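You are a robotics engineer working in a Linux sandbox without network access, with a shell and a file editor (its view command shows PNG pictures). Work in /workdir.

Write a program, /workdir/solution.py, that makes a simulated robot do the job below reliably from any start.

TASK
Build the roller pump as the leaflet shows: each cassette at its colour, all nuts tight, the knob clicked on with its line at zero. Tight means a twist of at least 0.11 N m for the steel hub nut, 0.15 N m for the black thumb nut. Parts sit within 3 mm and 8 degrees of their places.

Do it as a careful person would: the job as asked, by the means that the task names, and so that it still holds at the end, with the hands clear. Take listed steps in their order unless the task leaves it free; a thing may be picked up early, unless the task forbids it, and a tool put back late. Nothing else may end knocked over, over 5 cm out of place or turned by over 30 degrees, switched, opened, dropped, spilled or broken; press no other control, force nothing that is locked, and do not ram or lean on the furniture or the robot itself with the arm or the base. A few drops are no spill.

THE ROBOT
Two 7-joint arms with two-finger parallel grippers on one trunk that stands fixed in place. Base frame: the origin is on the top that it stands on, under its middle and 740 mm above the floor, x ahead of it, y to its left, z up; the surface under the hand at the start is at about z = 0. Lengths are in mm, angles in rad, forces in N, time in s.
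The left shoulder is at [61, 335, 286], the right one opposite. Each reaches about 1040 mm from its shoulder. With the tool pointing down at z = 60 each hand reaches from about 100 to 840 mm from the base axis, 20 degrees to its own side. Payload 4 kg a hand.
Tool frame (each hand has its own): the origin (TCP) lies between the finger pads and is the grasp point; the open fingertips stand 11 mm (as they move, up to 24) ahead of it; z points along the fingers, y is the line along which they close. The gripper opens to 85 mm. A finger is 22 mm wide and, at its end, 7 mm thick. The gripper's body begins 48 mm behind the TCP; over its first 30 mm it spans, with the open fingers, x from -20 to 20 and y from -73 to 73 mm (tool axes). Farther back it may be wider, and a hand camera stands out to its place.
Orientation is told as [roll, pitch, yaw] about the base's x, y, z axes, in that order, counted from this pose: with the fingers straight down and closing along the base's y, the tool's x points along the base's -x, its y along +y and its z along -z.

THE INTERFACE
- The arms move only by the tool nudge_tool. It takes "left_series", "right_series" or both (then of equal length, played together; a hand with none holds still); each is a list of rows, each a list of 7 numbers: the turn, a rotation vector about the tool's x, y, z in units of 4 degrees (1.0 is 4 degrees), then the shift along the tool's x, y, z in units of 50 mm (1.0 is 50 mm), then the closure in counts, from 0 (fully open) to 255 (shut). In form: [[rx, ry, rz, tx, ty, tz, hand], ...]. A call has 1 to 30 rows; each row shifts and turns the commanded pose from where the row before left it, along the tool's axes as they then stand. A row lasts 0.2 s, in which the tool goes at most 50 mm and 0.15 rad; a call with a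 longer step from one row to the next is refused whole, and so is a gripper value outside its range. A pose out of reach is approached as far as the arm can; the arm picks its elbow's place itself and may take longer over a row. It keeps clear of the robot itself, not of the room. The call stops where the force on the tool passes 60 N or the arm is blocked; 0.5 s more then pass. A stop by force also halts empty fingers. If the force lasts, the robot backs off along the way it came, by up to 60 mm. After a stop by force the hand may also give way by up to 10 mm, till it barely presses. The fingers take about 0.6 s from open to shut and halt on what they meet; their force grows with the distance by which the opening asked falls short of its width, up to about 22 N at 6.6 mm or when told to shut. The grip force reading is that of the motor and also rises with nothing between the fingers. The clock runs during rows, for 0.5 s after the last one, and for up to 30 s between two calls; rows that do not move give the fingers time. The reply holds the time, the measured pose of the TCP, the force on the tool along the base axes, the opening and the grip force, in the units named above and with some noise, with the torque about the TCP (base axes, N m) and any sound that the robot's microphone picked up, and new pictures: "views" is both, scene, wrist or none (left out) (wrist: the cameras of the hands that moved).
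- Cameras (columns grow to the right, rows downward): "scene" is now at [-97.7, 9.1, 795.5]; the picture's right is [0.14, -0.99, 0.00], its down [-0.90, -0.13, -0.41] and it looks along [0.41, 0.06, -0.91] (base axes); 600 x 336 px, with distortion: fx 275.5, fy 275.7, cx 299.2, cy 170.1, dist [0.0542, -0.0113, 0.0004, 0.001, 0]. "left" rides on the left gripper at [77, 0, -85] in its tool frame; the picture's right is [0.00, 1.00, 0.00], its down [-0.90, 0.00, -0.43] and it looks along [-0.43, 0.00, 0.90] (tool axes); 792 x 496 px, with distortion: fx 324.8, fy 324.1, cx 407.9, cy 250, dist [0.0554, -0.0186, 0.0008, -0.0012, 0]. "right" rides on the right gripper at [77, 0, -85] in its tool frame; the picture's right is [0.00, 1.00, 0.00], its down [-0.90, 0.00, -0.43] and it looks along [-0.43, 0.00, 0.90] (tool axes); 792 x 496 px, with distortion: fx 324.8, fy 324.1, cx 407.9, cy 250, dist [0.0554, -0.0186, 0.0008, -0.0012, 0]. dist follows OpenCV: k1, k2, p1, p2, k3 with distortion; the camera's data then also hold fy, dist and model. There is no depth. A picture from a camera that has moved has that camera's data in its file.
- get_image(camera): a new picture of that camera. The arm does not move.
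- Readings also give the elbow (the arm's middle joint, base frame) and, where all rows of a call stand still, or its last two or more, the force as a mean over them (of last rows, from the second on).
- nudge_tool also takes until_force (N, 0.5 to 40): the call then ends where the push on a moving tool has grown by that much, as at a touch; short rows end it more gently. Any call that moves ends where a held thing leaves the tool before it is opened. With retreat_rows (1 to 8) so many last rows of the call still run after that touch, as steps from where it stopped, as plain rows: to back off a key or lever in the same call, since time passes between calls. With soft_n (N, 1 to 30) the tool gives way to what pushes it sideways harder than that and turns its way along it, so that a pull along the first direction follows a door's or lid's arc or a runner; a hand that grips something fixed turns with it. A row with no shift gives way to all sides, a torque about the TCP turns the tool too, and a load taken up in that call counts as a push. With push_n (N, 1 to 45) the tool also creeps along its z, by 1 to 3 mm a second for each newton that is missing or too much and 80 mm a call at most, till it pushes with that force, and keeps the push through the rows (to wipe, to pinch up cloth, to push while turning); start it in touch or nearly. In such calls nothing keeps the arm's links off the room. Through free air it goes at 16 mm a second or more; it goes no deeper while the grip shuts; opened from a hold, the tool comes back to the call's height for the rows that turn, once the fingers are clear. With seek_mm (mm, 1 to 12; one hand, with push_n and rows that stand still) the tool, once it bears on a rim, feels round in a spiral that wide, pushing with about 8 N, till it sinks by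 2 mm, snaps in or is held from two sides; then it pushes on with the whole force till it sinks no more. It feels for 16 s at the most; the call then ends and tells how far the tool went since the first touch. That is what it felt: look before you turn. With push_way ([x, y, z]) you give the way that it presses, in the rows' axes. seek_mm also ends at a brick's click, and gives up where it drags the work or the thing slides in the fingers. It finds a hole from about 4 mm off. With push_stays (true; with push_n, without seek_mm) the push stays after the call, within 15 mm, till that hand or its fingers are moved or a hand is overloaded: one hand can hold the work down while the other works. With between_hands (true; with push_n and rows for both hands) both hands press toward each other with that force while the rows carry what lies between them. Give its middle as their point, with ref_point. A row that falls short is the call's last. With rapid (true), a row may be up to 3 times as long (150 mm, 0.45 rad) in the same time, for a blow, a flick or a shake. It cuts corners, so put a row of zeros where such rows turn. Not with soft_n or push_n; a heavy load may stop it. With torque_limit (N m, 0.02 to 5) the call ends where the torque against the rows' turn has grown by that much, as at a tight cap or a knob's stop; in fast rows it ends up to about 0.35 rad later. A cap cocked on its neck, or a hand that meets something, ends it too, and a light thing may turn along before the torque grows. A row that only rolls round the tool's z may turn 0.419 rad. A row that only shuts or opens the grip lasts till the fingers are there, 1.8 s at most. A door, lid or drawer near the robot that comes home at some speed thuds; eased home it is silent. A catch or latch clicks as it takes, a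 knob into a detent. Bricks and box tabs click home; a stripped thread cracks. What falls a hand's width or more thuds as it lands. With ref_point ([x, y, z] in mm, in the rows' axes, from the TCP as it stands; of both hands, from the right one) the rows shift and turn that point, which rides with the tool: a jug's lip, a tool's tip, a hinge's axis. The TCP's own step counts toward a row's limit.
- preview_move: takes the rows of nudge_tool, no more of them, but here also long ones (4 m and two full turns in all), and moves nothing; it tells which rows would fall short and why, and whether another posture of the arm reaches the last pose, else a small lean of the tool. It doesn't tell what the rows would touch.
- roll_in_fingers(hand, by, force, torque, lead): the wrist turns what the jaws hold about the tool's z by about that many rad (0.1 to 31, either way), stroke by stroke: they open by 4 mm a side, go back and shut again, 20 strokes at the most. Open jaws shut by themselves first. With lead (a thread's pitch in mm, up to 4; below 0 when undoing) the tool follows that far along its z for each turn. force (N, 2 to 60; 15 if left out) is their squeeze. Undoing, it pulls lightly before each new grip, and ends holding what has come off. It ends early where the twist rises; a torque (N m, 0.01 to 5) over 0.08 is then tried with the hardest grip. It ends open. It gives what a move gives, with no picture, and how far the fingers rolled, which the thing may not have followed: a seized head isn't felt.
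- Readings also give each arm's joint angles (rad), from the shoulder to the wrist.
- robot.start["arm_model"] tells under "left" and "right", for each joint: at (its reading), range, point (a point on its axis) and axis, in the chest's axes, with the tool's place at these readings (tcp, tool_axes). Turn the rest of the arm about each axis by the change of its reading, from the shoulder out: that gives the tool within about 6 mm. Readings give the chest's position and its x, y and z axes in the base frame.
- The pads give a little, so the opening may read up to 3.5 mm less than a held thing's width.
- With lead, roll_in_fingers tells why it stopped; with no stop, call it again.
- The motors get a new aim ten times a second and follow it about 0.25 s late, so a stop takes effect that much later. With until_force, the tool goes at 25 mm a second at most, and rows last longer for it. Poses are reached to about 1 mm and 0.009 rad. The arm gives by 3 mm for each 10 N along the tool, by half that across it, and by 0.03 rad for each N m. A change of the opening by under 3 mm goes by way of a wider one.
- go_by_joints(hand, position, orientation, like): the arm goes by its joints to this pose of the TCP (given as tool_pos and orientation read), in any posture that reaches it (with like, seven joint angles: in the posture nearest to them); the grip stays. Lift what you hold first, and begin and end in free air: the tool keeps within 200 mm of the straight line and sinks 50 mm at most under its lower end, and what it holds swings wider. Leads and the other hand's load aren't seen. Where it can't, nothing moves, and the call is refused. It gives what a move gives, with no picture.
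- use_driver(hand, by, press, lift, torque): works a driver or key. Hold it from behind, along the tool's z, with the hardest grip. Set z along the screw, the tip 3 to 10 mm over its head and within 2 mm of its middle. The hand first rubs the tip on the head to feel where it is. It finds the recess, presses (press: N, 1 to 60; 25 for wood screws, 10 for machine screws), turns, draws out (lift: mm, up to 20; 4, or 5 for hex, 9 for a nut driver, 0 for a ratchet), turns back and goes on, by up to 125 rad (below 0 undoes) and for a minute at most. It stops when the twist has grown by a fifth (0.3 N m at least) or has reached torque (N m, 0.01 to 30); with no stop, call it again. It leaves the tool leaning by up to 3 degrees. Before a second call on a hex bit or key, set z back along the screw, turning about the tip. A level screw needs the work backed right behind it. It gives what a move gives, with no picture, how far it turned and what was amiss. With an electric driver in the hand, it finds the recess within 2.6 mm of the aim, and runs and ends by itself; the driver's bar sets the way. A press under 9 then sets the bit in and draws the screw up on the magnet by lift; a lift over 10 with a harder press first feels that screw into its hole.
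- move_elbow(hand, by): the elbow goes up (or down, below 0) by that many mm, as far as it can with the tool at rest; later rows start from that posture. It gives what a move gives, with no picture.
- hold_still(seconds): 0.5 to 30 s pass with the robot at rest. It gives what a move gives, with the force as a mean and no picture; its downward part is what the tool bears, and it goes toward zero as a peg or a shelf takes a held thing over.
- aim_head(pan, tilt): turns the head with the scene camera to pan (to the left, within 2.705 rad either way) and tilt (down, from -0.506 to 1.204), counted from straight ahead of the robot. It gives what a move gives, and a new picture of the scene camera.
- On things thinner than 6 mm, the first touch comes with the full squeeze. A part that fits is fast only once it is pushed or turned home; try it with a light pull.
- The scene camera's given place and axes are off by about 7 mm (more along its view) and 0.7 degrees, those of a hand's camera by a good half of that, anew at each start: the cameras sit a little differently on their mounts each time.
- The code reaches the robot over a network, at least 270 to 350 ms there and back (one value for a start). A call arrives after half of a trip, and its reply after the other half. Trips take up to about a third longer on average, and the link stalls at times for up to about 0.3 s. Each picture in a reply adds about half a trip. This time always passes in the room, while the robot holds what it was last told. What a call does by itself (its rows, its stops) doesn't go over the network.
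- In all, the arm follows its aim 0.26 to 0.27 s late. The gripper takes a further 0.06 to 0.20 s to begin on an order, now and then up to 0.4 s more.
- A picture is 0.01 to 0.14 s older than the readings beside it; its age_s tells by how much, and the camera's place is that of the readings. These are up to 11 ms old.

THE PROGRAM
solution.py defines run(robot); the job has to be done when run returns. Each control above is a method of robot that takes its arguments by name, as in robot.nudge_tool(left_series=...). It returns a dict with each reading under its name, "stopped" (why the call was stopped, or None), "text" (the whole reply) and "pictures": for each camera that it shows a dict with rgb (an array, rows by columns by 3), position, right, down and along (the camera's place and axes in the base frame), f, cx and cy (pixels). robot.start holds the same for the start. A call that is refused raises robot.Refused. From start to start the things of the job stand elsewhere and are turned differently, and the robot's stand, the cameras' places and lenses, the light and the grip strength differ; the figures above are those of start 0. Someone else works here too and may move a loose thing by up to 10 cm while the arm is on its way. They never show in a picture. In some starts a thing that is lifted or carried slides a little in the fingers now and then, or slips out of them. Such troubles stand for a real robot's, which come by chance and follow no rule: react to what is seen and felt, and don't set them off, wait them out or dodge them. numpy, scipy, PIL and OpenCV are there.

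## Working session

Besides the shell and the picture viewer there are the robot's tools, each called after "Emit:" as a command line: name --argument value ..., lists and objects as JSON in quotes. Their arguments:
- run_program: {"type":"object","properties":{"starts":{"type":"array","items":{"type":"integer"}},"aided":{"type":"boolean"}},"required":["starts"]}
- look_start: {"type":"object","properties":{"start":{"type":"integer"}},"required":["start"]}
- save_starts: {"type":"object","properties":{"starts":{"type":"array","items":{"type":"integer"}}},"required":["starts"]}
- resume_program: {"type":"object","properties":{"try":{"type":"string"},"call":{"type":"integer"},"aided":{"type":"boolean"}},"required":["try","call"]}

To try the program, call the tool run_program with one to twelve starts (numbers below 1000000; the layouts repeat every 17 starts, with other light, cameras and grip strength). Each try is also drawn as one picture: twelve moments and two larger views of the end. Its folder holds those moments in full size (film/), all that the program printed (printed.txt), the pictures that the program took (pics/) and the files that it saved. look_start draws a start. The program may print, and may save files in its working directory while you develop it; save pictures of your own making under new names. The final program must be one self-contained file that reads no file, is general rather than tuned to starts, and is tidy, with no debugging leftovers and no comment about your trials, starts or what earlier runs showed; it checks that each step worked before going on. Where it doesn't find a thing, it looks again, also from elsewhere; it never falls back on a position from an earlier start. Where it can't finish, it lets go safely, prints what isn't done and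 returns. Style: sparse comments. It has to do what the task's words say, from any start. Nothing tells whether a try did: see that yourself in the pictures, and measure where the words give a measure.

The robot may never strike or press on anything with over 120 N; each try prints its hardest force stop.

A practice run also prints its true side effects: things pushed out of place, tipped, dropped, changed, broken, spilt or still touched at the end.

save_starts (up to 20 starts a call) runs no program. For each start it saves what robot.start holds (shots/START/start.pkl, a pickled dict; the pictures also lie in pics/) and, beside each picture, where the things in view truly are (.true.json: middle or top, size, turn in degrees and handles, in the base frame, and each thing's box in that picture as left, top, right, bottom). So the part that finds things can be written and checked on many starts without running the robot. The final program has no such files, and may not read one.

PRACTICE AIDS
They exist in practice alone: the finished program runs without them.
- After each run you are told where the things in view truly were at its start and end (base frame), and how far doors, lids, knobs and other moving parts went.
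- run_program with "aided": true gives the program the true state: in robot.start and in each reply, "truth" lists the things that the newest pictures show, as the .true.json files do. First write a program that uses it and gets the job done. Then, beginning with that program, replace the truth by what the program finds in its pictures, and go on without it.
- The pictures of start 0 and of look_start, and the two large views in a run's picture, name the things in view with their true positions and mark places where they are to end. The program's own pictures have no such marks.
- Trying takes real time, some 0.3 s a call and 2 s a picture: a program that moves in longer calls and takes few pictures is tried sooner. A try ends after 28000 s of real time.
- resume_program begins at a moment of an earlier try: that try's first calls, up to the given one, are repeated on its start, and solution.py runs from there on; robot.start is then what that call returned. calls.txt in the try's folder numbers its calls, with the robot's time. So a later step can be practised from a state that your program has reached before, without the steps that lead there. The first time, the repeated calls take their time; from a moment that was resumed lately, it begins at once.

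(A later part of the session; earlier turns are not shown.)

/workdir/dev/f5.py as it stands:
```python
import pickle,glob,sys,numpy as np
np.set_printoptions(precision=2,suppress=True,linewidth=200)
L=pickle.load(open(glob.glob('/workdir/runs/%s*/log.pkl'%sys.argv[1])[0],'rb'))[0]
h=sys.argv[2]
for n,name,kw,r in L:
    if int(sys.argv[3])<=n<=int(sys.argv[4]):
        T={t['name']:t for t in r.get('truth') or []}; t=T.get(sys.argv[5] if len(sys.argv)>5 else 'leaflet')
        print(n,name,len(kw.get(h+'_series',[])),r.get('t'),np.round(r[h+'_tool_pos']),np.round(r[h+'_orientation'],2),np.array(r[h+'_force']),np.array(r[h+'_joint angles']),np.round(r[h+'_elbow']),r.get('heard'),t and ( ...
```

```bash
cd /workdir/dev; python f5.py 032_start533 right 90 106; echo; python f5.py 032_start533 right 146 156 knob; echo; cat ../runs/032_start534/dbg.txt | head -60; python f5.py 032_start534 right 37 46;  python f5.py 032_start534 left 37 46
```

```text
90 nudge_tool 5 218.4 [429. 206.  30.] [ 0.   -0.42  1.53] [0.7 0.  0.2] [ 0.84  0.92  0.    1.48 -0.59  0.49 -1.96] [285. -86. 544.] None ([506.0, -212.0, 133.0], -92.0, 0) 
91 nudge_tool 1 219.5 [430. 205.  30.] [ 0.   -0.42  1.53] [-0.9 -0.2 -0.1] [ 0.84  0.92  0.    1.48 -0.59  0.49 -1.96] [286. -85. 540.] None ([506.0, -212.0, 133.0], -92.0, 0) 
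92 nudge_tool 1 220.9 [430. 206.  30.] [ 0.   -0.42  1.53] [-0.9  0.5  1.1] [ 0.85  0.92  0.02  1.47 -0.59  0.5  -1.97] [286. -80. 542.] None ([506.0, -212.0, 133.0], -92.0, 0) 
93 nudge_tool 1 222.0 [430. 206.  30.] [ 0.   -0.42  1.53] [0.  0.6 1.3] [ 0.85  0.92  0.02  1.47 -0.59  0.5  -1.97] [286. -80. 542.] None ([506.0, -212.0, 133.0], -92.0, 0) 
94 nudge_tool 5 224.2 [428. 168. 127.] [ 0.   -0.41  1.53] [-0.9  0.3  0.2] [ 0.84  0.71  0.07  1.53 -0.55  0.66 -2.01] [ 244. -132.  605.] None ([506.0, -212.0, 133.0], -92.0, 0) 
95 nudge_tool 18 228.8 [ 449. -445.  118.] [ 0.   -0.42  1.54] [-0.6  0.2 -0.4] [-0.53  0.61  0.04  1.78 -0.45  1.03 -0.74] [ 264. -458.  630.] None ([516.0, -220.0, 133.0], -91.0, 0) 
96 nudge_tool 2 230.1 [ 448. -445.   55.] [-0.   -0.41  1.55] [-0.7  0.9  0. ] [-0.55  0.72  0.02  1.83 -0.49  0.87 -0.65] [ 294. -480.  602.] None ([532.0, -213.0, 133.0], -87.0, 0) 
97 nudge_tool 1 231.1 [ 448. -446.   55.] [-0.   -0.41  1.55] [ 0.2 -0.4 -0.2] [-0.55  0.72  0.02  1.83 -0.49  0.87 -0.66] [ 294. -480.  602.] None ([532.0, -213.0, 133.0], -87.0, 0) 
98 nudge_tool 1 232.4 [ 447. -444.   41.] [ 0.   -0.41  1.54] [-0.6 -0.9 -0.1] [-0.55  0.75  0.02  1.84 -0.5   0.84 -0.65] [ 305. -483.  592.] None ([536.0, -212.0, 133.0], -86.0, 0) 
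99 nudge_tool 9 234.8 [ 447. -444.   30.] [-0.   -0.41  1.55] [-1.   0.1  0.9] [-0.55  0.78  0.01  1.84 -0.51  0.81 -0.62] [ 308. -489.  586.] None ([539.0, -210.0, 133.0], -85.0, 0) stopped in row 8 (right hand): the force on the to
100 nudge_tool 1 236.5 [ 447. -444.   30.] [-0.   -0.41  1.55] [-0.8  0.6  0.8] [-0.55  0.78  0.01  1.84 -0.51  0.81 -0.62] [ 308. -489.  586.] None ([542.0, -209.0, 133.0], -84.0, 0) 
101 nudge_tool 5 238.5 [ 446. -462.  132.] [-0.   -0.41  1.55] [-0.4 -0.4 -1. ] [-0.55  0.59  0.07  1.75 -0.43  1.08 -0.72] [ 258. -454.  635.] None ([542.0, -209.0, 133.0], -84.0, 0) 
102 nudge_tool 1 270.1 [ 447. -491.  135.] [-0.   -0.42  1.57] [-0.2  0.7  0.7] [-0.59  0.62  0.08  1.68 -0.42  1.15 -0.68] [ 258. -468.  626.] None ([542.0, -209.0, 133.0], -84.0, 0) 
103 nudge_tool 4 271.8 [ 447. -447.   50.] [ 0.   -0.42  1.57] [-0.5  0.3 -0.1] [-0.54  0.74  0.04  1.82 -0.49  0.88 -0.63] [ 305. -478.  596.] None ([542.0, -209.0, 133.0], -84.0, 0) 
104 nudge_tool 11 273.7 [ 447. -448.   44.] [ 0.   -0.42  1.57] [-0.6 -0.2  0.1] [-0.54  0.75  0.04  1.82 -0.49  0.87 -0.62] [ 306. -484.  592.] None ([542.0, -209.0, 133.0], -84.0, 0) stopped in row 5 (right hand): the force on the to
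105 nudge_tool 11 276.7 [ 482. -477.   28.] [ 0.   -0.42  1.57] [-0.1 -1.2  0.3] [-0.54  0.85  0.05  1.66 -0.48  0.94 -0.64] [ 328. -497.  564.] None ([542.0, -209.0, 133.0], -84.0, 0) 
106 nudge_tool 5 278.6 [ 482. -520.  123.] [ 0.   -0.42  1.57] [0.5 0.  0.5] [-0.58  0.73  0.1   1.51 -0.41  1.21 -0.69] [ 293. -485.  602.] None ([542.0, -209.0, 133.0], -84.0, 0) 

146 nudge_tool 1 421.1 [ 421. -460.  106.] [ 0.   -0.34  0.52] [0.2 0.5 0.4] [-0.47  0.42  0.16  2.21 -0.83  0.53 -1.27] [ 211. -412.  669.] None None 
147 nudge_tool 8 453.6 [ 455. -492.  137.] [-0.   -0.42  1.57] [-0.8  0.1 -0.2] [-0.61  0.64  0.03  1.65 -0.39  1.15 -0.72] [ 259. -475.  626.] None None 
148 nudge_tool 4 455.3 [ 456. -449.   49.] [-0.   -0.42  1.57] [ 0.1  0.2 -0.7] [-0.56  0.76 -0.01  1.79 -0.46  0.88 -0.67] [ 301. -489.  592.] None None 
149 nudge_tool 11 457.2 [ 455. -450.   44.] [-0.   -0.42  1.57] [-1.1  0.1  0.6] [-0.57  0.77 -0.01  1.79 -0.47  0.87 -0.66] [ 306. -490.  587.] None None stopped in row 5 (right hand): the force on the to
150 nudge_tool 11 460.2 [ 490. -478.   28.] [ 0.   -0.42  1.57] [ 0.2 -0.2  0.3] [-0.56  0.86  0.01  1.63 -0.45  0.94 -0.68] [ 327. -504.  560.] None None 
151 nudge_tool 5 462.2 [ 490. -522.  124.] [ 0.   -0.42  1.57] [-0.4 -0.9 -0.3] [-0.61  0.74  0.06  1.48 -0.39  1.22 -0.73] [ 291. -496.  599.] None None 
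152 nudge_tool 8 464.7 [ 525. -494.  105.] [-0.   -0.35  2.62] [ 0.4 -0.4 -0.7] [-0.41  0.88 -0.07  1.21 -0.01  1.39 -0.17] [ 353. -460.  552.] None None 
153 nudge_tool 1 465.8 [ 525. -494.  105.] [-0.   -0.35  2.62] [-0.4 -0.2 -1.2] [-0.41  0.88 -0.07  1.22 -0.01  1.39 -0.17] [ 358. -466.  552.] None None 
154 nudge_tool 8 468.4 [ 489. -514.  106.] [ 0.01 -0.35  1.56] [-0.6  0.5  0. ] [-0.56  0.72  0.07  1.55 -0.36  1.11 -0.76] [ 295. -486.  601.] None None 
155 nudge_tool 1 469.5 [ 489. -514.  106.] [ 0.01 -0.35  1.56] [ 0.6 -0.7  0.7] [-0.56  0.72  0.07  1.55 -0.36  1.11 -0.76] [ 294. -484.  602.] None None 
156 nudge_tool 9 472.7 [ 508. -523.  251.] [-0.01  0.    2.74] [-0.7 -0.3 -0.5] [-0.48  0.47 -0.1   1.44  0.04  1.24 -0.02] [ 226. -422.  659.] None None 

[16 43] leaflet score 0.85
[16 43] leaflet edges 0.49 [-3. -5.  0.]
   <22 move_elbow> right hand out of reach, approached as far as the arm can: row 1
[31 81] calibrated [-3.27 -1.26 -0.   -2.41  2.28  5.17 -0.    0.01 -0.   -5.32  0.22 -0.47  0.   -0.    0.  ] 0.96
[31 81] calibrated [-3.27 -1.25 -0.   -2.42  2.47  5.15 -0.    0.01 -0.   -5.31 -0.05 -0.59  0.    0.    0.01] 0.98
[31 81] leaflet score 0.85
[31 81] leaflet edges 0.60 [-1. -7.  0.]
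[31 81] CHECKPOINT surveyed
[31 81] STAGING leaflet [527.05 327.81   0.  ] 2.66
[31 81] pick hub nut 0 [265.27 115.     0.  ] left 0.79 24 [-34.77   9.32] 98.42
[33 114] sight [-0.18 -0.45  0.  ] -0.00 0.63 0.91
[35 117] close [ 0.23 -0.09  0.  ] -0.00 0.75
[40 124] shut 23.90 [-0.13  0.15 -0.5 ] [-0.06  0.18 -0.33]
[40 124] held [ 8.42  0.01 28.58] [-0.02  0.01  0.01] [ 0.   -0.08  0.  ] 0.82
[44 131] in hand [ 0.12 -0.03 -0.  ] [0.   0.48 0.  ] 0.95
   <46 nudge_tool> stopped in row 8 (left hand): the force on the tool changed by as much as was asked; the commanded pose now lies on the row's line, as far along as the tool got
[46 135] set down [527.05 327.81   0.  ] [1.09 0.97 0.07] [-0.8  0.3  1.1]
[48 138] STAGED hub nut 0 leaflet [np.float64(3.7)]
[48 138] pick hub nut 0 [528.13 328.83   0.  ] left 1.30 24 [-35.6    5.35] 119.37
[50 142] sight [-0.16  0.2   0.  ] -0.00 0.79 0.25
[52 144] close [ 0.09  0.29 -0.  ] 0.00 0.91
[55 149] shut 24.10 [-0.46  0.58 -0.14] [-0.07 -0.23  0.27]
[55 149] held [ 8.16  0.26 28.96] [ 0.12  0.   -0.06] [0.   0.49 0.  ] 0.93
[59 154] in hand [-0.18  0.   -0.28] [ 0.   -1.04  0.  ] 0.85
   <61 nudge_tool> stopped in row 7 (left hand): the force on the tool changed by as much as was asked; the commanded pose now lies on the row's line, as far along as the tool got
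[61 158] set down [575. 385.   0.] [ 0.57 -0.21  0.3 ] [ 0.3 -0.4  0.4]
[63 161] CHECKPOINT mended 1
[63 161] STAGING drive [252.9   90.04   0.  ] 2.61
[63 161] pick roller 0 [273.39 229.43  -0.  ] left -11.36 14.70 [-10.39   6.  ] 111.93
[65 168] sight [-0.09 -0.05 -0.  ] 0.00 0.66 0.80
[67 171] close [-0.    0.15 -0.  ] 0.00 0.94
[71 176] shut 14.80 [-0.5   0.2   0.41] [-0.28  0.08 -0.1 ]
[71 176] held [-5.35  0.02 29.49] [ 0.42  0.   -0.21] [0.   1.29 0.  ] 0.86
[75 183] in hand [ 0.11  0.1  -0.22] [ 0.  -0.1  0. ] 0.92
   <77 nudge_tool> stopped in row 7 (left hand): the force on the tool changed by as much as was asked; the commanded pose now lies on the row's line, as far along as the tool got
[77 187] set down [252.9   90.04   0.  ] [ 0.62 -0.11  0.02] [-0.9  0.3  1.2]
[79 191] STAGED roller 0 drive [np.float64(68.0), np.float64(213.2), np.float64(190.0), np.float64(2.5)]
[79 191] pick roller 0 [253.49  89.92   0.  ] right -11.62 14.70 [-11.9   -1.55] 152.18
   <81 move_elbow> left hand out of reach, approached as far as the arm can: row 1
[83 203] sight [-0.53 -0.3   0.  ] -0.00 0.69 0.34
[85 206] close [ 0.1 -0.1  0. ] -0.00 0.73
[90 213] shut 14.80 [0.56 0.76 0.6 ] [-0.13  0.36  0.38]
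[90 213] held [-4.24  0.23 29.69] [ 0.5   0.01 -0.4 ] [0.   1.12 0.  ] 0.89
[94 220] in hand [-0.33  0.08  0.27] [-0.   -0.65 -0.  ] 0.90
   <96 nudge_tool> stopped in row 7 (right hand): the force on the tool changed by as much as was asked; the commanded pose now lies on the row's line, as far along as the tool got
[96 224] set down [175.  60.   0.] [ 0.96  0.75 -0.05] [0.6 0.1 0.3]
[98 227] CHECKPOINT mended 2
[98 227] pick knob 0 [317.03 352.47   0.  ] left 10.80 26 [0. 0.] 181.14
[101 235] sight [-0.85  0.33  0.  ] -0.39 0.64 1.00
[103 238] close [ 0.43  0.02 -0.  ] 0.40 0.80
[108 244] shut 26.00 [ 0.   -0.02 -0.06] [-0.26 -0.14 -0.31]
[108 244] held [-0.35  0.1  27.71] [ 0.26 -0.04  0.1 ] [-0.    1.29 -0.23] 0.90
   <110 nudge_tool> heard: thud
[115 255] suspect knob [315.52 352.76  -0.  ]
[119 263]   upright 0.71 0.99
[119 263] inspected knob knob 0 [315.22 352.23  -0.  ] -176.15 0.75 0.99 True
[119 263]    truth ([315.0, 352.0, 9.0], 0)
[119 263] STAGING drive [320.96 -95.76   0.  ] 3.11
[119 263] pick knob 0 [315.22 352.23  -0.  ] right -12.05 26 [19.93 13.37] 296.06
   <121 move_elbow> left hand out of reach, approached as far as the arm can: row 1
37 nudge_tool 0 120.1 [ 531. -332.  398.] [-0.    0.   -2.62] [ 0.2 -0.2  0.6] [ 0.04  0.38  0.08  1.09 -0.04  1.67  0.56] [ 218. -333.  677.] None ([547.0, 103.0, 133.0], -91.0, 0) 
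38 nudge_tool 0 121.2 [ 531. -332.  398.] [-0.    0.   -2.62] [-0.2  0.5  0.8] [ 0.04  0.38  0.08  1.09 -0.04  1.67  0.56] [ 218. -333.  677.] None ([547.0, 103.0, 133.0], -91.0, 0) 
39 nudge_tool 0 122.7 [ 531. -332.  398.] [-0.    0.   -2.62] [ 0.6  0.2 -0.9] [ 0.04  0.38  0.08  1.09 -0.04  1.67  0.56] [ 218. -333.  677.] None ([547.0, 103.0, 133.0], -91.0, 0) 
40 nudge_tool 0 123.7 [ 531. -332.  398.] [-0.    0.   -2.62] [-0.4 -0.7  0.8] [ 0.04  0.38  0.08  1.09 -0.04  1.67  0.56] [ 218. -333.  677.] None ([547.0, 103.0, 133.0], -91.0, 0) 
41 nudge_tool 0 126.0 [ 531. -332.  398.] [-0.    0.   -2.62] [-0.3 -0.6 -0.8] [ 0.04  0.38  0.08  1.09 -0.04  1.67  0.56] [ 218. -333.  677.] None ([547.0, 103.0, 133.0], -91.0, 0) 
42 nudge_tool 0 128.7 [ 531. -332.  398.] [-0.    0.   -2.62] [-0.2 -0.6  0. ] [ 0.04  0.38  0.08  1.09 -0.04  1.67  0.56] [ 218. -333.  677.] None ([568.0, 111.0, 133.0], -96.0, 0) 
43 nudge_tool 0 130.0 [ 531. -332.  398.] [-0.    0.   -2.62] [ 0.1  0.  -0.5] [ 0.04  0.38  0.08  1.09 -0.04  1.67  0.56] [ 218. -333.  677.] None ([583.0, 95.0, 133.0], -100.0, 0) 
44 nudge_tool 0 131.1 [ 531. -332.  398.] [-0.    0.   -2.62] [ 0.3 -0.2  0.9] [ 0.04  0.38  0.08  1.09 -0.04  1.67  0.56] [ 218. -333.  677.] None ([583.0, 95.0, 133.0], -100.0, 0) 
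45 nudge_tool 0 132.4 [ 531. -332.  398.] [-0.    0.   -2.62] [ 0.   1.1 -0.9] [ 0.04  0.38  0.08  1.09 -0.04  1.67  0.56] [ 218. -333.  677.] None ([586.0, 92.0, 133.0], -101.0, 0) 
46 nudge_tool 0 134.8 [ 531. -332.  398.] [-0.    0.   -2.62] [ 0.9 -0.3  0.1] [ 0.04  0.38  0.08  1.09 -0.04  1.67  0.56] [ 218. -333.  677.] None ([587.0, 90.0, 133.0], -101.0, 0) stopped in row 8 (left hand): the force on the too
37 nudge_tool 1 120.1 [268. 124.  30.] [-0.   -0.62 -1.83] [-1.2 -0.1 -0.2] [-0.22  0.82 -0.46  2.47 -1.58  0.29  0.16] [355. 402. 575.] None ([547.0, 103.0, 133.0], -91.0, 0) 
38 nudge_tool 1 121.2 [268. 124.  28.] [-0.   -0.63 -1.83] [ 0.6  0.4 -0.2] [-0.22  0.83 -0.45  2.48 -1.6   0.3   0.2 ] [359. 406. 570.] None ([547.0, 103.0, 133.0], -91.0, 0) 
39 nudge_tool 1 122.7 [268. 124.  28.] [ 0.01 -0.63 -1.84] [0.1 0.5 0.6] [-0.22  0.83 -0.45  2.48 -1.65  0.3   0.25] [360. 404. 572.] None ([547.0, 103.0, 133.0], -91.0, 0) 
40 nudge_tool 1 123.7 [268. 124.  28.] [ 0.01 -0.63 -1.84] [ 0.1 -0.7 -0.2] [-0.22  0.83 -0.45  2.48 -1.65  0.3   0.25] [360. 404. 572.] None ([547.0, 103.0, 133.0], -91.0, 0) 
41 nudge_tool 5 126.0 [282. 177. 115.] [ 0.01 -0.63 -1.84] [ 1.1  0.  -0.6] [-0.26  0.46 -0.22  2.41 -0.85  0.69 -0.47] [239. 382. 663.] None ([547.0, 103.0, 133.0], -91.0, 0) 
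42 nudge_tool 9 128.7 [528. 337. 117.] [ 0.   -0.63 -1.73] [-0.5 -0.9 -0.2] [-0.36  0.79  0.    1.52 -0.58  1.23 -0.74] [337. 442. 581.] None ([568.0, 111.0, 133.0], -96.0, 0) 
43 nudge_tool 2 130.0 [529. 337.  53.] [ 0.01 -0.64 -1.73] [-0.9  0.   0. ] [-0.38  0.91 -0.01  1.55 -0.61  1.11 -0.65] [366. 457. 544.] None ([583.0, 95.0, 133.0], -100.0, 0) 
44 nudge_tool 1 131.1 [529. 337.  53.] [ 0.01 -0.64 -1.73] [-0.3  0.4  0. ] [-0.37  0.91 -0.01  1.55 -0.61  1.11 -0.65] [367. 456. 546.] None ([583.0, 95.0, 133.0], -100.0, 0) 
45 nudge_tool 1 132.4 [528. 338.  38.] [ 0.01 -0.63 -1.72] [-0.4  0.5  0.3] [-0.38  0.93 -0.01  1.57 -0.62  1.07 -0.64] [373. 459. 537.] None ([586.0, 92.0, 133.0], -101.0, 0) 
46 nudge_tool 8 134.8 [529. 339.  28.] [ 0.01 -0.63 -1.73] [-0.8  0.3  1.1] [-0.38  0.95 -0.01  1.55 -0.62  1.07 -0.63] [375. 459. 533.] None ([587.0, 90.0, 133.0], -101.0, 0) stopped in row 8 (left hand): the force on the too
```

```bash
cd /workdir/dev; cat p5_plan.py
```

```text
# ---------------------------------------------------------------- planning

HOVER = 105.0
SPREAD = 13.0
RELEASE = 6.0
LEANS = np.radians([0, 12, -12, 24, -24, 36, -36, 48, -48])


class Grasp:
    """A way for a hand to take a part; tool is given in the part's frame."""

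    def __init__(self, worth, arm, part, width, tool, landing=None):
        self.worth, self.arm, self.part, self.width, self.tool, self.landing = worth, arm, part, width, tool, landing

    @property
    def goal(self):
        return self.part.pose * self.tool


def best_first(grasps):
    return sorted(grasps, key=lambda grasp: -grasp.worth)


def up_to(bound, values):
    """The values as far as the first that reaches the bound."""
    taken = []
    for value in values:
        taken.append(value)
        if value >= bound:
            break
    return taken


class Bench:
    """What is where, and which poses and ways are free."""

    def __init__(self, arms):
        self.arms = arms
        self.steps = leaflet_steps()
        self.seats = sum(self.steps, [])
        self.loose, self.failed, self.used = [], [], []
        self.table = self.drive = self.leaflet = self.rest = None
        self.walls = NOTHING
        self.rotor_turn = 0.0

    def other(self, arm):
        return self.arms[arm.side > 0]

    def place_of(self, seat):
        turned = self.rotor_turn if seat.kind in (ROTOR, ROLLER, PLATE) else 0.0
        return self.drive * Pose.level(0, 0, 0, turned) * seat.pose

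    def open_seats(self, kind):
        return [seat for seat in self.seats if seat.kind is kind and not seat.filled]

    def mounted(self):
        return [Part(seat.kind, self.place_of(seat)) for seat in self.seats if seat.filled]

    # What is where

    def missing(self):
        """The kinds of which a part is neither on the drive nor known to lie somewhere."""
        return [kind for kind in KINDS if len(self.open_seats(kind)) > sum(p.kind.upright is kind for p in self.loose)]

    def vacant(self, spot):
        points = np.vstack([*(part.points for part in self.loose), *(self.place_of(seat).pos for seat in self.seats)])
        return np.linalg.norm(points[:, :2] - spot[:2], axis=1).min() > 6

    def on_table(self, spot):
        return (np.all(np.abs(spot[:2] - self.table.mean(0)) < np.ptp(self.table, axis=0) / 2 - 32)
                and all(norm((spot - base)[:2]) > 61 for base in [0 * UP, *(arm.shoulder for arm in self.arms)]))

    def add(self, part):
        """Takes note of a part; if all of its kind were accounted for, the nearest is the one that has moved."""
        if part.kind.upright not in self.missing():
            self.loose.remove(min((p for p in self.loose if p.kind.upright is part.kind.upright),
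                                  key=lambda p: norm(p.pose.pos - part.pose.pos)))
        self.loose.append(part)
        if part.kind is GUARD and abs(part.pose.pos[2] - GUARD.rest) < 0.1:
            if not self.rest or norm(part.pose.pos - self.rest.pos) > 35:
                self.rest = part.pose.raised(-GUARD.rest)

    def beside(self, part):
        """The loose parts that lie close to this one."""
        near = cKDTree(part.points[:, :2])
        return [other for other in self.loose if other is not part and near.query(other.points[:, :2])[0].min() < 40]

    def chart(self, views):
        return Chart(views, self.screens(), self.table)

    def place_leaflet(self, views):
        known, self.leaflet = self.leaflet, None
        pose, confirmed = find_leaflet(self.chart(views))
        self.leaflet = pose if confirmed or not known else known

    def take_stock(self, views):
        """Adds the upright parts that the views show."""
        chart = self.chart(views)
        for kind in self.missing():
            for pose in search(chart, kind, 14):
                if self.vacant(pose.pos):
                    self.add(Part(kind, pose))
                if kind not in self.missing():
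                    break

    def ledges(self):
        """Spots all over the deck and over the broad faces of what is mounted."""
        bodies = [(part.pose, part.kind.body) for part in self.mounted() if part.kind.radius > 20]
        for pose, body in [(self.drive, DRIVE_BODY), *bodies]:
            levels, counts = np.unique(-body[:, 2], return_counts=True)
            for x, y in 26 * np.unique(np.round(0.9 * body[:, :2] / 26), axis=0):
                yield pose.out([x, y, -levels[counts.argmax()]])

    def suspects(self, views, on_drive=False):
        """Missing parts that the views may show, as (match, part), the likeliest first."""
        chart, found = self.chart(views), []
        for kind in self.missing():
            spots = (spot for spot in chart.spots(kind) if self.on_table(spot) and self.vacant(spot))
            for spot in self.ledges() if on_drive else islice(spots, 5):
                near = chart.best_views(kind, spot)
                if near:
                    reach = 13 if on_drive else 0.5 * kind.face_radius + 5
                    part, edges, colour = identify(near, kind, spot, chart.screens, reach)
                    if self.vacant(part.pose.pos):
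                        found.append((edges * min(1, 0.5 + 5 * colour), part))
        return sorted(found, key=lambda suspect: -suspect[0])

    def obstacles(self, arm, without=None):
        """Points on everything that this arm must keep off, but for one part."""
        points = [TRUNK_BODY, self.walls, arm.column, self.other(arm).column, self.other(arm).parked_links()]
        fixed = [(self.drive, DRIVE_BODY), (self.rest, REST_BODY),
                 (self.leaflet, LEAFLET_BODY) if self.leaflet else (Pose([0, 0, 0]), UNSEEN_BODY)]
        points += [pose.out(body) for pose, body in fixed if pose]
        return np.vstack(points + [part.points for part in self.loose + self.mounted() if part is not without])

    def screens(self):
        """Boxes round the big things that can hide a part."""
        boxes = [(Pose([0, 0, 22]), [50, 50, 24]), (Pose([-10, 0, 105]), [92, 26, 20]),
                 (Pose([-35, 0, 370]), [40, 24, 330])]
        boxes += [(Pose.level(*arm.shoulder[:2], 170, yaw), [47, 28, 175])
                  for arm in self.arms for yaw in (0, TAU / 6, TAU / 3)]
        if self.drive:
            boxes.append((self.drive * Pose([-17, 0, -30]), [76, 81, 31]))
        if self.leaflet:
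            boxes += [(self.leaflet * Pose([80, 0, 131], turn([0, np.pi / 6, 0])), [6, 213, 158]),
                      (self.leaflet * Pose([98, 0, 10]), [100, 213, 14])]
        return boxes

    def mounted_screens(self):
        boxes = [(part.pose, part.kind.body[np.abs(part.kind.body[:, 1]) <= 28])
                 for part in self.mounted() if part.kind is not GUARD]
        return [(pose * Pose((body.min(0) + body.max(0)) / 2), np.ptp(body, axis=0) / 2) for pose, body in boxes]

    # Where a hand can go

    def blind(self, arm, part, tool):
        """The share of the part's top that the camera cannot see from this pose."""
        eye = (tool * arm.camera.mount).pos
        return hidden(eye, part.pose.out(part.kind.top), self.screens()).mean()

    def viewpoints(self, part, first):
        """Poses for a near look at a part, each from another side, as (arm, pose)."""
        found = []
        for arm in self.arms:
            points = self.obstacles(arm)
            for yaw, lean, back in product(AROUND[::2], (0, 0.35, -0.35, 0.7), (95, 190)):
                tool = Pose(part.pose.pos, attitude(yaw) @ turn([0, lean, 0])).backed(back + part.kind.height)
                roll = abs(arm.twist(tool) - np.pi)
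                if arm.spare_reach(tool) > 10 and roll < 2.4 and clearance(tool, 85, points) > 25:
                    cost = (30 * self.blind(arm, part, tool) + 6 * abs(lean) + back / 25 + 0.7 * roll
                            + 4 * (arm is not first) + 5 * (arm.bends(tool)[0] < 0.03))
                    found.append((cost, arm, tool))
        sides = []
        for _, arm, tool in sorted(found, key=lambda option: option[0]):
            side = (tool * arm.camera.mount).pos - part.pose.pos
            if all(side @ other < 0.87 * norm(side) for other in sides):
                sides.append(side / norm(side))
                yield arm, tool

    def room(self, arm, tool, width, spread, points):
        """How well the hand fits at a pose and on its way there; below 0 it does not."""
        roll, hover = abs(arm.twist(tool) - np.pi), tool.backed(HOVER)
        margins = [min(map(arm.spare_reach, (tool, hover, hover.lifted(195)))) / 2, (np.pi - 0.5 - roll) * 25]
        points = points[np.linalg.norm(points[:, :2] - tool.pos[:2], axis=1) < 420]
        for back, opening in ((0, width + spread), (0, width), (45, width + spread), (HOVER, width + spread)):
            if min(margins) < 0:
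                break
            margins.append(clearance(tool.backed(back), opening, points) - 2)
        return min(*margins, 15) - 0.2 * roll * (min(margins) > 1)

    def feasible(self, part, ways):
        """Those of the ways (worth, width, tool, landing) that a hand has room for, as grasps."""
        grasps = []
        for arm in self.arms:
            points = self.obstacles(arm, part)
            for worth, width, tool, landing in ways:
                goal = part.pose * tool
                room = self.room(arm, goal, width, SPREAD, points)
                failures = sum(norm(goal.pos - bad.pos) < 8 and norm(goal.axes - bad.axes) < 0.45
                               for bad in self.failed)
                if room >= 0 and failures < 2:
                    blind = sum(self.blind(arm, part, goal.backed(back)) for back in (20, HOVER))
                    worth += min(room, 10) + 0.1 * room - 4 * blind - 8 * failures - norm(goal.pos - arm.shoulder) / 150
                    grasps.append(Grasp(worth, arm, part, width, tool, landing))
        return best_first(grasps)

    def seating(self, arm, seat, width, tool):
        """The room at a seat, and the part's pose there that gives the most."""
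        points, place = self.obstacles(arm), self.place_of(seat)
        turns = np.arange(0, TAU - 0.01, seat.kind.period or TAU / 24)
        if not seat.kind.period:
            turns = turns - yaw_and_lean(tool.axes)[0]
        rooms = [self.room(arm, place * Pose.level(0, 0, 0, t) * tool, width, RELEASE, points) for t in turns]
        return max(rooms), place * Pose.level(0, 0, 0, turns[np.argmax(rooms)])

    def mountings(self, part):
        """Grasps with which an upright part can also be put on its seat."""
        kind, seat = part.kind, self.open_seats(part.kind)[0]
        ways = [(-3 * rank, grip.width, grip.tool(turned), None)
                for rank, grip in enumerate(kind.grips[:2 if kind is GUARD else 1]) for turned in grip.turns]
        grasps, rooms = [], {}
        for grasp in self.feasible(part, ways):
            key = grasp.arm, round(yaw_and_lean(grasp.tool.axes)[0] % kind.period, 2) if kind.period else 0
            if key not in rooms:
                rooms[key] = self.seating(grasp.arm, seat, grasp.width, grasp.tool)[0]
            if rooms[key] >= 0:
                grasp.worth += min(rooms[key], 6)
                grasps.append(grasp)
        return best_first(grasps)

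    def rightings(self, part):
        """Grasps with which a part that has tipped over, or a sheet that lies aslant, can be set down better."""
        lie, roll = part.kind, np.arcsin(part.pose.axes[2, 1])
        if lie not in KINDS:
            ways = [(worth, lie.width, Pose.level(0, 0, 0, yaw) * tool, lie.landing(by, -about_z(yaw)[:, 1]))
                    for yaw in lie.yaws[::2] for worth, tool, by in lie.righting_grasps]
            return self.feasible(part, ways)
        if abs(roll) < 0.05:
            return []
        low_edge = Pose([0, -np.sign(roll) * lie.waist[0] / 2, 0])
        steeper = low_edge * Pose([0, 0, 0], turn([-0.7 * roll, 0, 0])) * low_edge.inverse()
        ways = [(-abs(grip.x) / 20, grip.width, steeper * grip.tool(turned).raised(1.5), lie.landing(roll, (1, 0, 0)))
                for grip in lie.grips[1:] for turned in grip.turns]
        return self.feasible(part, ways)

    def movings(self, part):
        """Any grasps, also with a leaning hand, with which a part can be taken elsewhere."""
        kind, ways = part.kind, []
        for (rank, grip), yaw, lean in product(enumerate(kind.grips), kind.yaws[:12:2], LEANS):
            for turned in np.add(grip.turns, yaw):
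                worth = -6 * abs(lean) - 3 * bool(rank)
                ways.append((worth, grip.width, grip.tool(turned, lean), None))
                if 0 < abs(lean) < 0.7 and kind.radius < 20:
                    ways.append((worth - 8, grip.width, grip.flush(turned, lean, kind.body), None))
        return self.feasible(part, ways)

    def supposing(self, part, pose, grasps):
        """What grasps a part would allow if it lay in another pose."""
        part.pose, pose = pose, part.pose
        found, part.pose = grasps(part), pose
        return found

    def slidings(self, part):
        """Ways to slide a hemmed-in part with shut fingers to where it can be gripped, as (arm, pose, shift)."""
        top = np.array([*part.pose.out(part.kind.middle)[:2], part.points[:, 2].max()])
        points = {arm: self.obstacles(arm, part) for arm in self.arms}
        near = cKDTree(points[self.arms[0]])

        def gaps(shift):
            return near.query(part.points + shift)[0]

        shifts = [length * about_z(angle)[0] for length in (50, 100, 150, 200) for angle in steps(0, TAU, 0.1)]
        shifts = [shift for shift in shifts if self.on_table(top + shift) and all(
            np.mean(gaps(t * shift) < 5) < np.mean(gaps(0) < 5) + 0.03 for t in steps(0, 1, 10 / norm(shift)))]
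        for shift in sorted(shifts, key=lambda shift: norm(shift) / 15 - np.minimum(gaps(shift), 30).mean())[:40:2]:
            if self.supposing(part, Pose(part.pose.pos + shift, part.pose.axes), self.movings):
                for lean, arm, yaw in product(LEANS[:5], self.arms, AROUND[::2]):
                    tool = Pose(top, attitude(yaw) @ turn([0, lean, 0])).backed(tip_reach(0))
                    way = (Pose(tool.pos + t * shift, tool.axes) for t in steps(0, 1, 0.25))
                    if all(self.room(arm, pose, 0, 0, points[arm]) > 2 for pose in way):
                        yield arm, tool, shift

    def free_places(self, grasp):
        """Poses in which a part held so can be set down, the nearest first."""
        part, landing = grasp.part, grasp.landing or Pose([0, 0, 0])
        tips = (landing * grasp.tool).out([[x, 0, tip_reach(grasp.width)] for x in (-11, 11)])
        landing = landing.raised(max(0.0, 1.3 - tips[:, 2].min()))
        points = self.obstacles(grasp.arm, part)
        low = points[points[:, 2] < 200, :2]
        spots = level_grid(self.table.mean(0), np.ptp(self.table, axis=0) / 2 - 200, 25)[..., :2].reshape(-1, 2)
        for spot in sorted(spots, key=lambda s: norm(s - part.pose.pos[:2])):
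            if (275 < min(norm(spot - arm.shoulder[:2]) for arm in self.arms) < 600
                    and all(norm(spot - old) > 70 for kind, old in self.used if kind is part.kind)
                    and np.linalg.norm(low - spot, axis=1).min() > part.kind.radius + 45):
                for turned in np.radians([0, 30, -30, 60, -60, 90, -90, 135, -135, 180]):
                    pose = Pose.level(*spot, 0, part.pose.yaw + turned) * landing
                    if self.room(grasp.arm, pose * grasp.tool, grasp.width, SPREAD, points) > 7:
                        yield pose

    def handy_places(self, grasp):
        """Free places from which the part could be mounted or turned over, the nearest first."""
        part, pose = grasp.part, grasp.part.pose
        onward = self.mountings if part.kind in KINDS else self.rightings
        for place in islice(self.free_places(grasp), 0, 90, 3):
            if (norm(place.pos - pose.pos) + 100 * norm(place.axes - pose.axes) > 20
                    and self.supposing(part, Pose.level(*place.pos[:2], 0, place.yaw), onward)):
                yield place

    def route(self, arm, goal, without=None):
        """The stops of the easiest way to goal, and its risk: under 1 it is good, over 2 it is not free."""
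        points, start = self.obstacles(arm, without), arm.pose
        room, load = cKDTree(points), arm.load.kind.radius if arm.load else 0.0
        if clearance(goal, 0, points) < 1:
            return [goal], np.inf
        need = min(22, *(clearance(pose, arm.width, points, load) - 3 for pose in (start, goal)))
        ways = [[goal]] + [[start.lifted(z), goal.lifted(z), goal] for z in (195, 260, 350)]
        for z, azimuth, radius in product((195, 350), range(-100, 101, 25), (270, 350, 430)):
            via = arm.at(azimuth, radius, z, np.degrees(arm.twist(start) + arm.twist(goal)) / 2)
            ways.append([start.lifted(z), via, goal.lifted(z), goal])
        given, best, weighed = arm.linkage.strain(arm.joints, room), ([goal], np.inf), 0
        for way in sorted(ways, key=lambda w: sum(norm(a.pos - b.pos) for a, b in zip([start] + w, w))):
            way = [b for a, b in zip([start] + way, way) if norm(a.pos - b.pos) > 1 or b is goal]
            poses, bound = arm.track(way, step=30), min(best[1], 2)
            hand = up_to(bound, (max(0, 2 * (need - clearance(pose, arm.width, points, load)) / max(1, need - 4),
                                     -(arm.spare_reach(pose) + 6) / 9) for pose in poses))
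            if hand[-1] >= bound:
                continue
            strains = (arm.linkage.strain(joints, room) for joints, _ in arm.linkage.foresee(arm.joints, poses))
            links = up_to(bound, (strain * (strain > given + 0.1) for strain in strains))
            weighed += 1
            if links[-1] < bound:
                best = way, max(hand + links)
            if best[1] < min(1, max(hand[-1], links[-1]) + 0.03) and best[0] is way or best[1] < 2 and weighed > 7:
                break
        return best

    def can_carry(self, grasp, place):
        """Whether the arm has good ways to a part, from there to a place, and home again."""
        goal, room = place * grasp.tool, cKDTree(self.obstacles(grasp.arm, grasp.part))
        legs = [(None, grasp.goal.backed(HOVER), grasp.goal, grasp.goal.raised(12).backed(HOVER - 12)),
                (grasp.part, goal.raised(90), goal, goal.backed(45).raised(60)), (None, grasp.arm.parking)]
        for roughly in (True, False):
            arm = copy(grasp.arm)
            arm.width = grasp.width + SPREAD
            for load, first, *onward in legs[bool(arm.load):]:
                arm.load = load
                way, risk = ([first], 0) if roughly else self.route(arm, first, load)
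                arm.suppose(way)
                if risk >= 1 or any(arm.linkage.strain(joints, room) >= 1 for joints in arm.suppose(onward)):
                    return False
        return True
```

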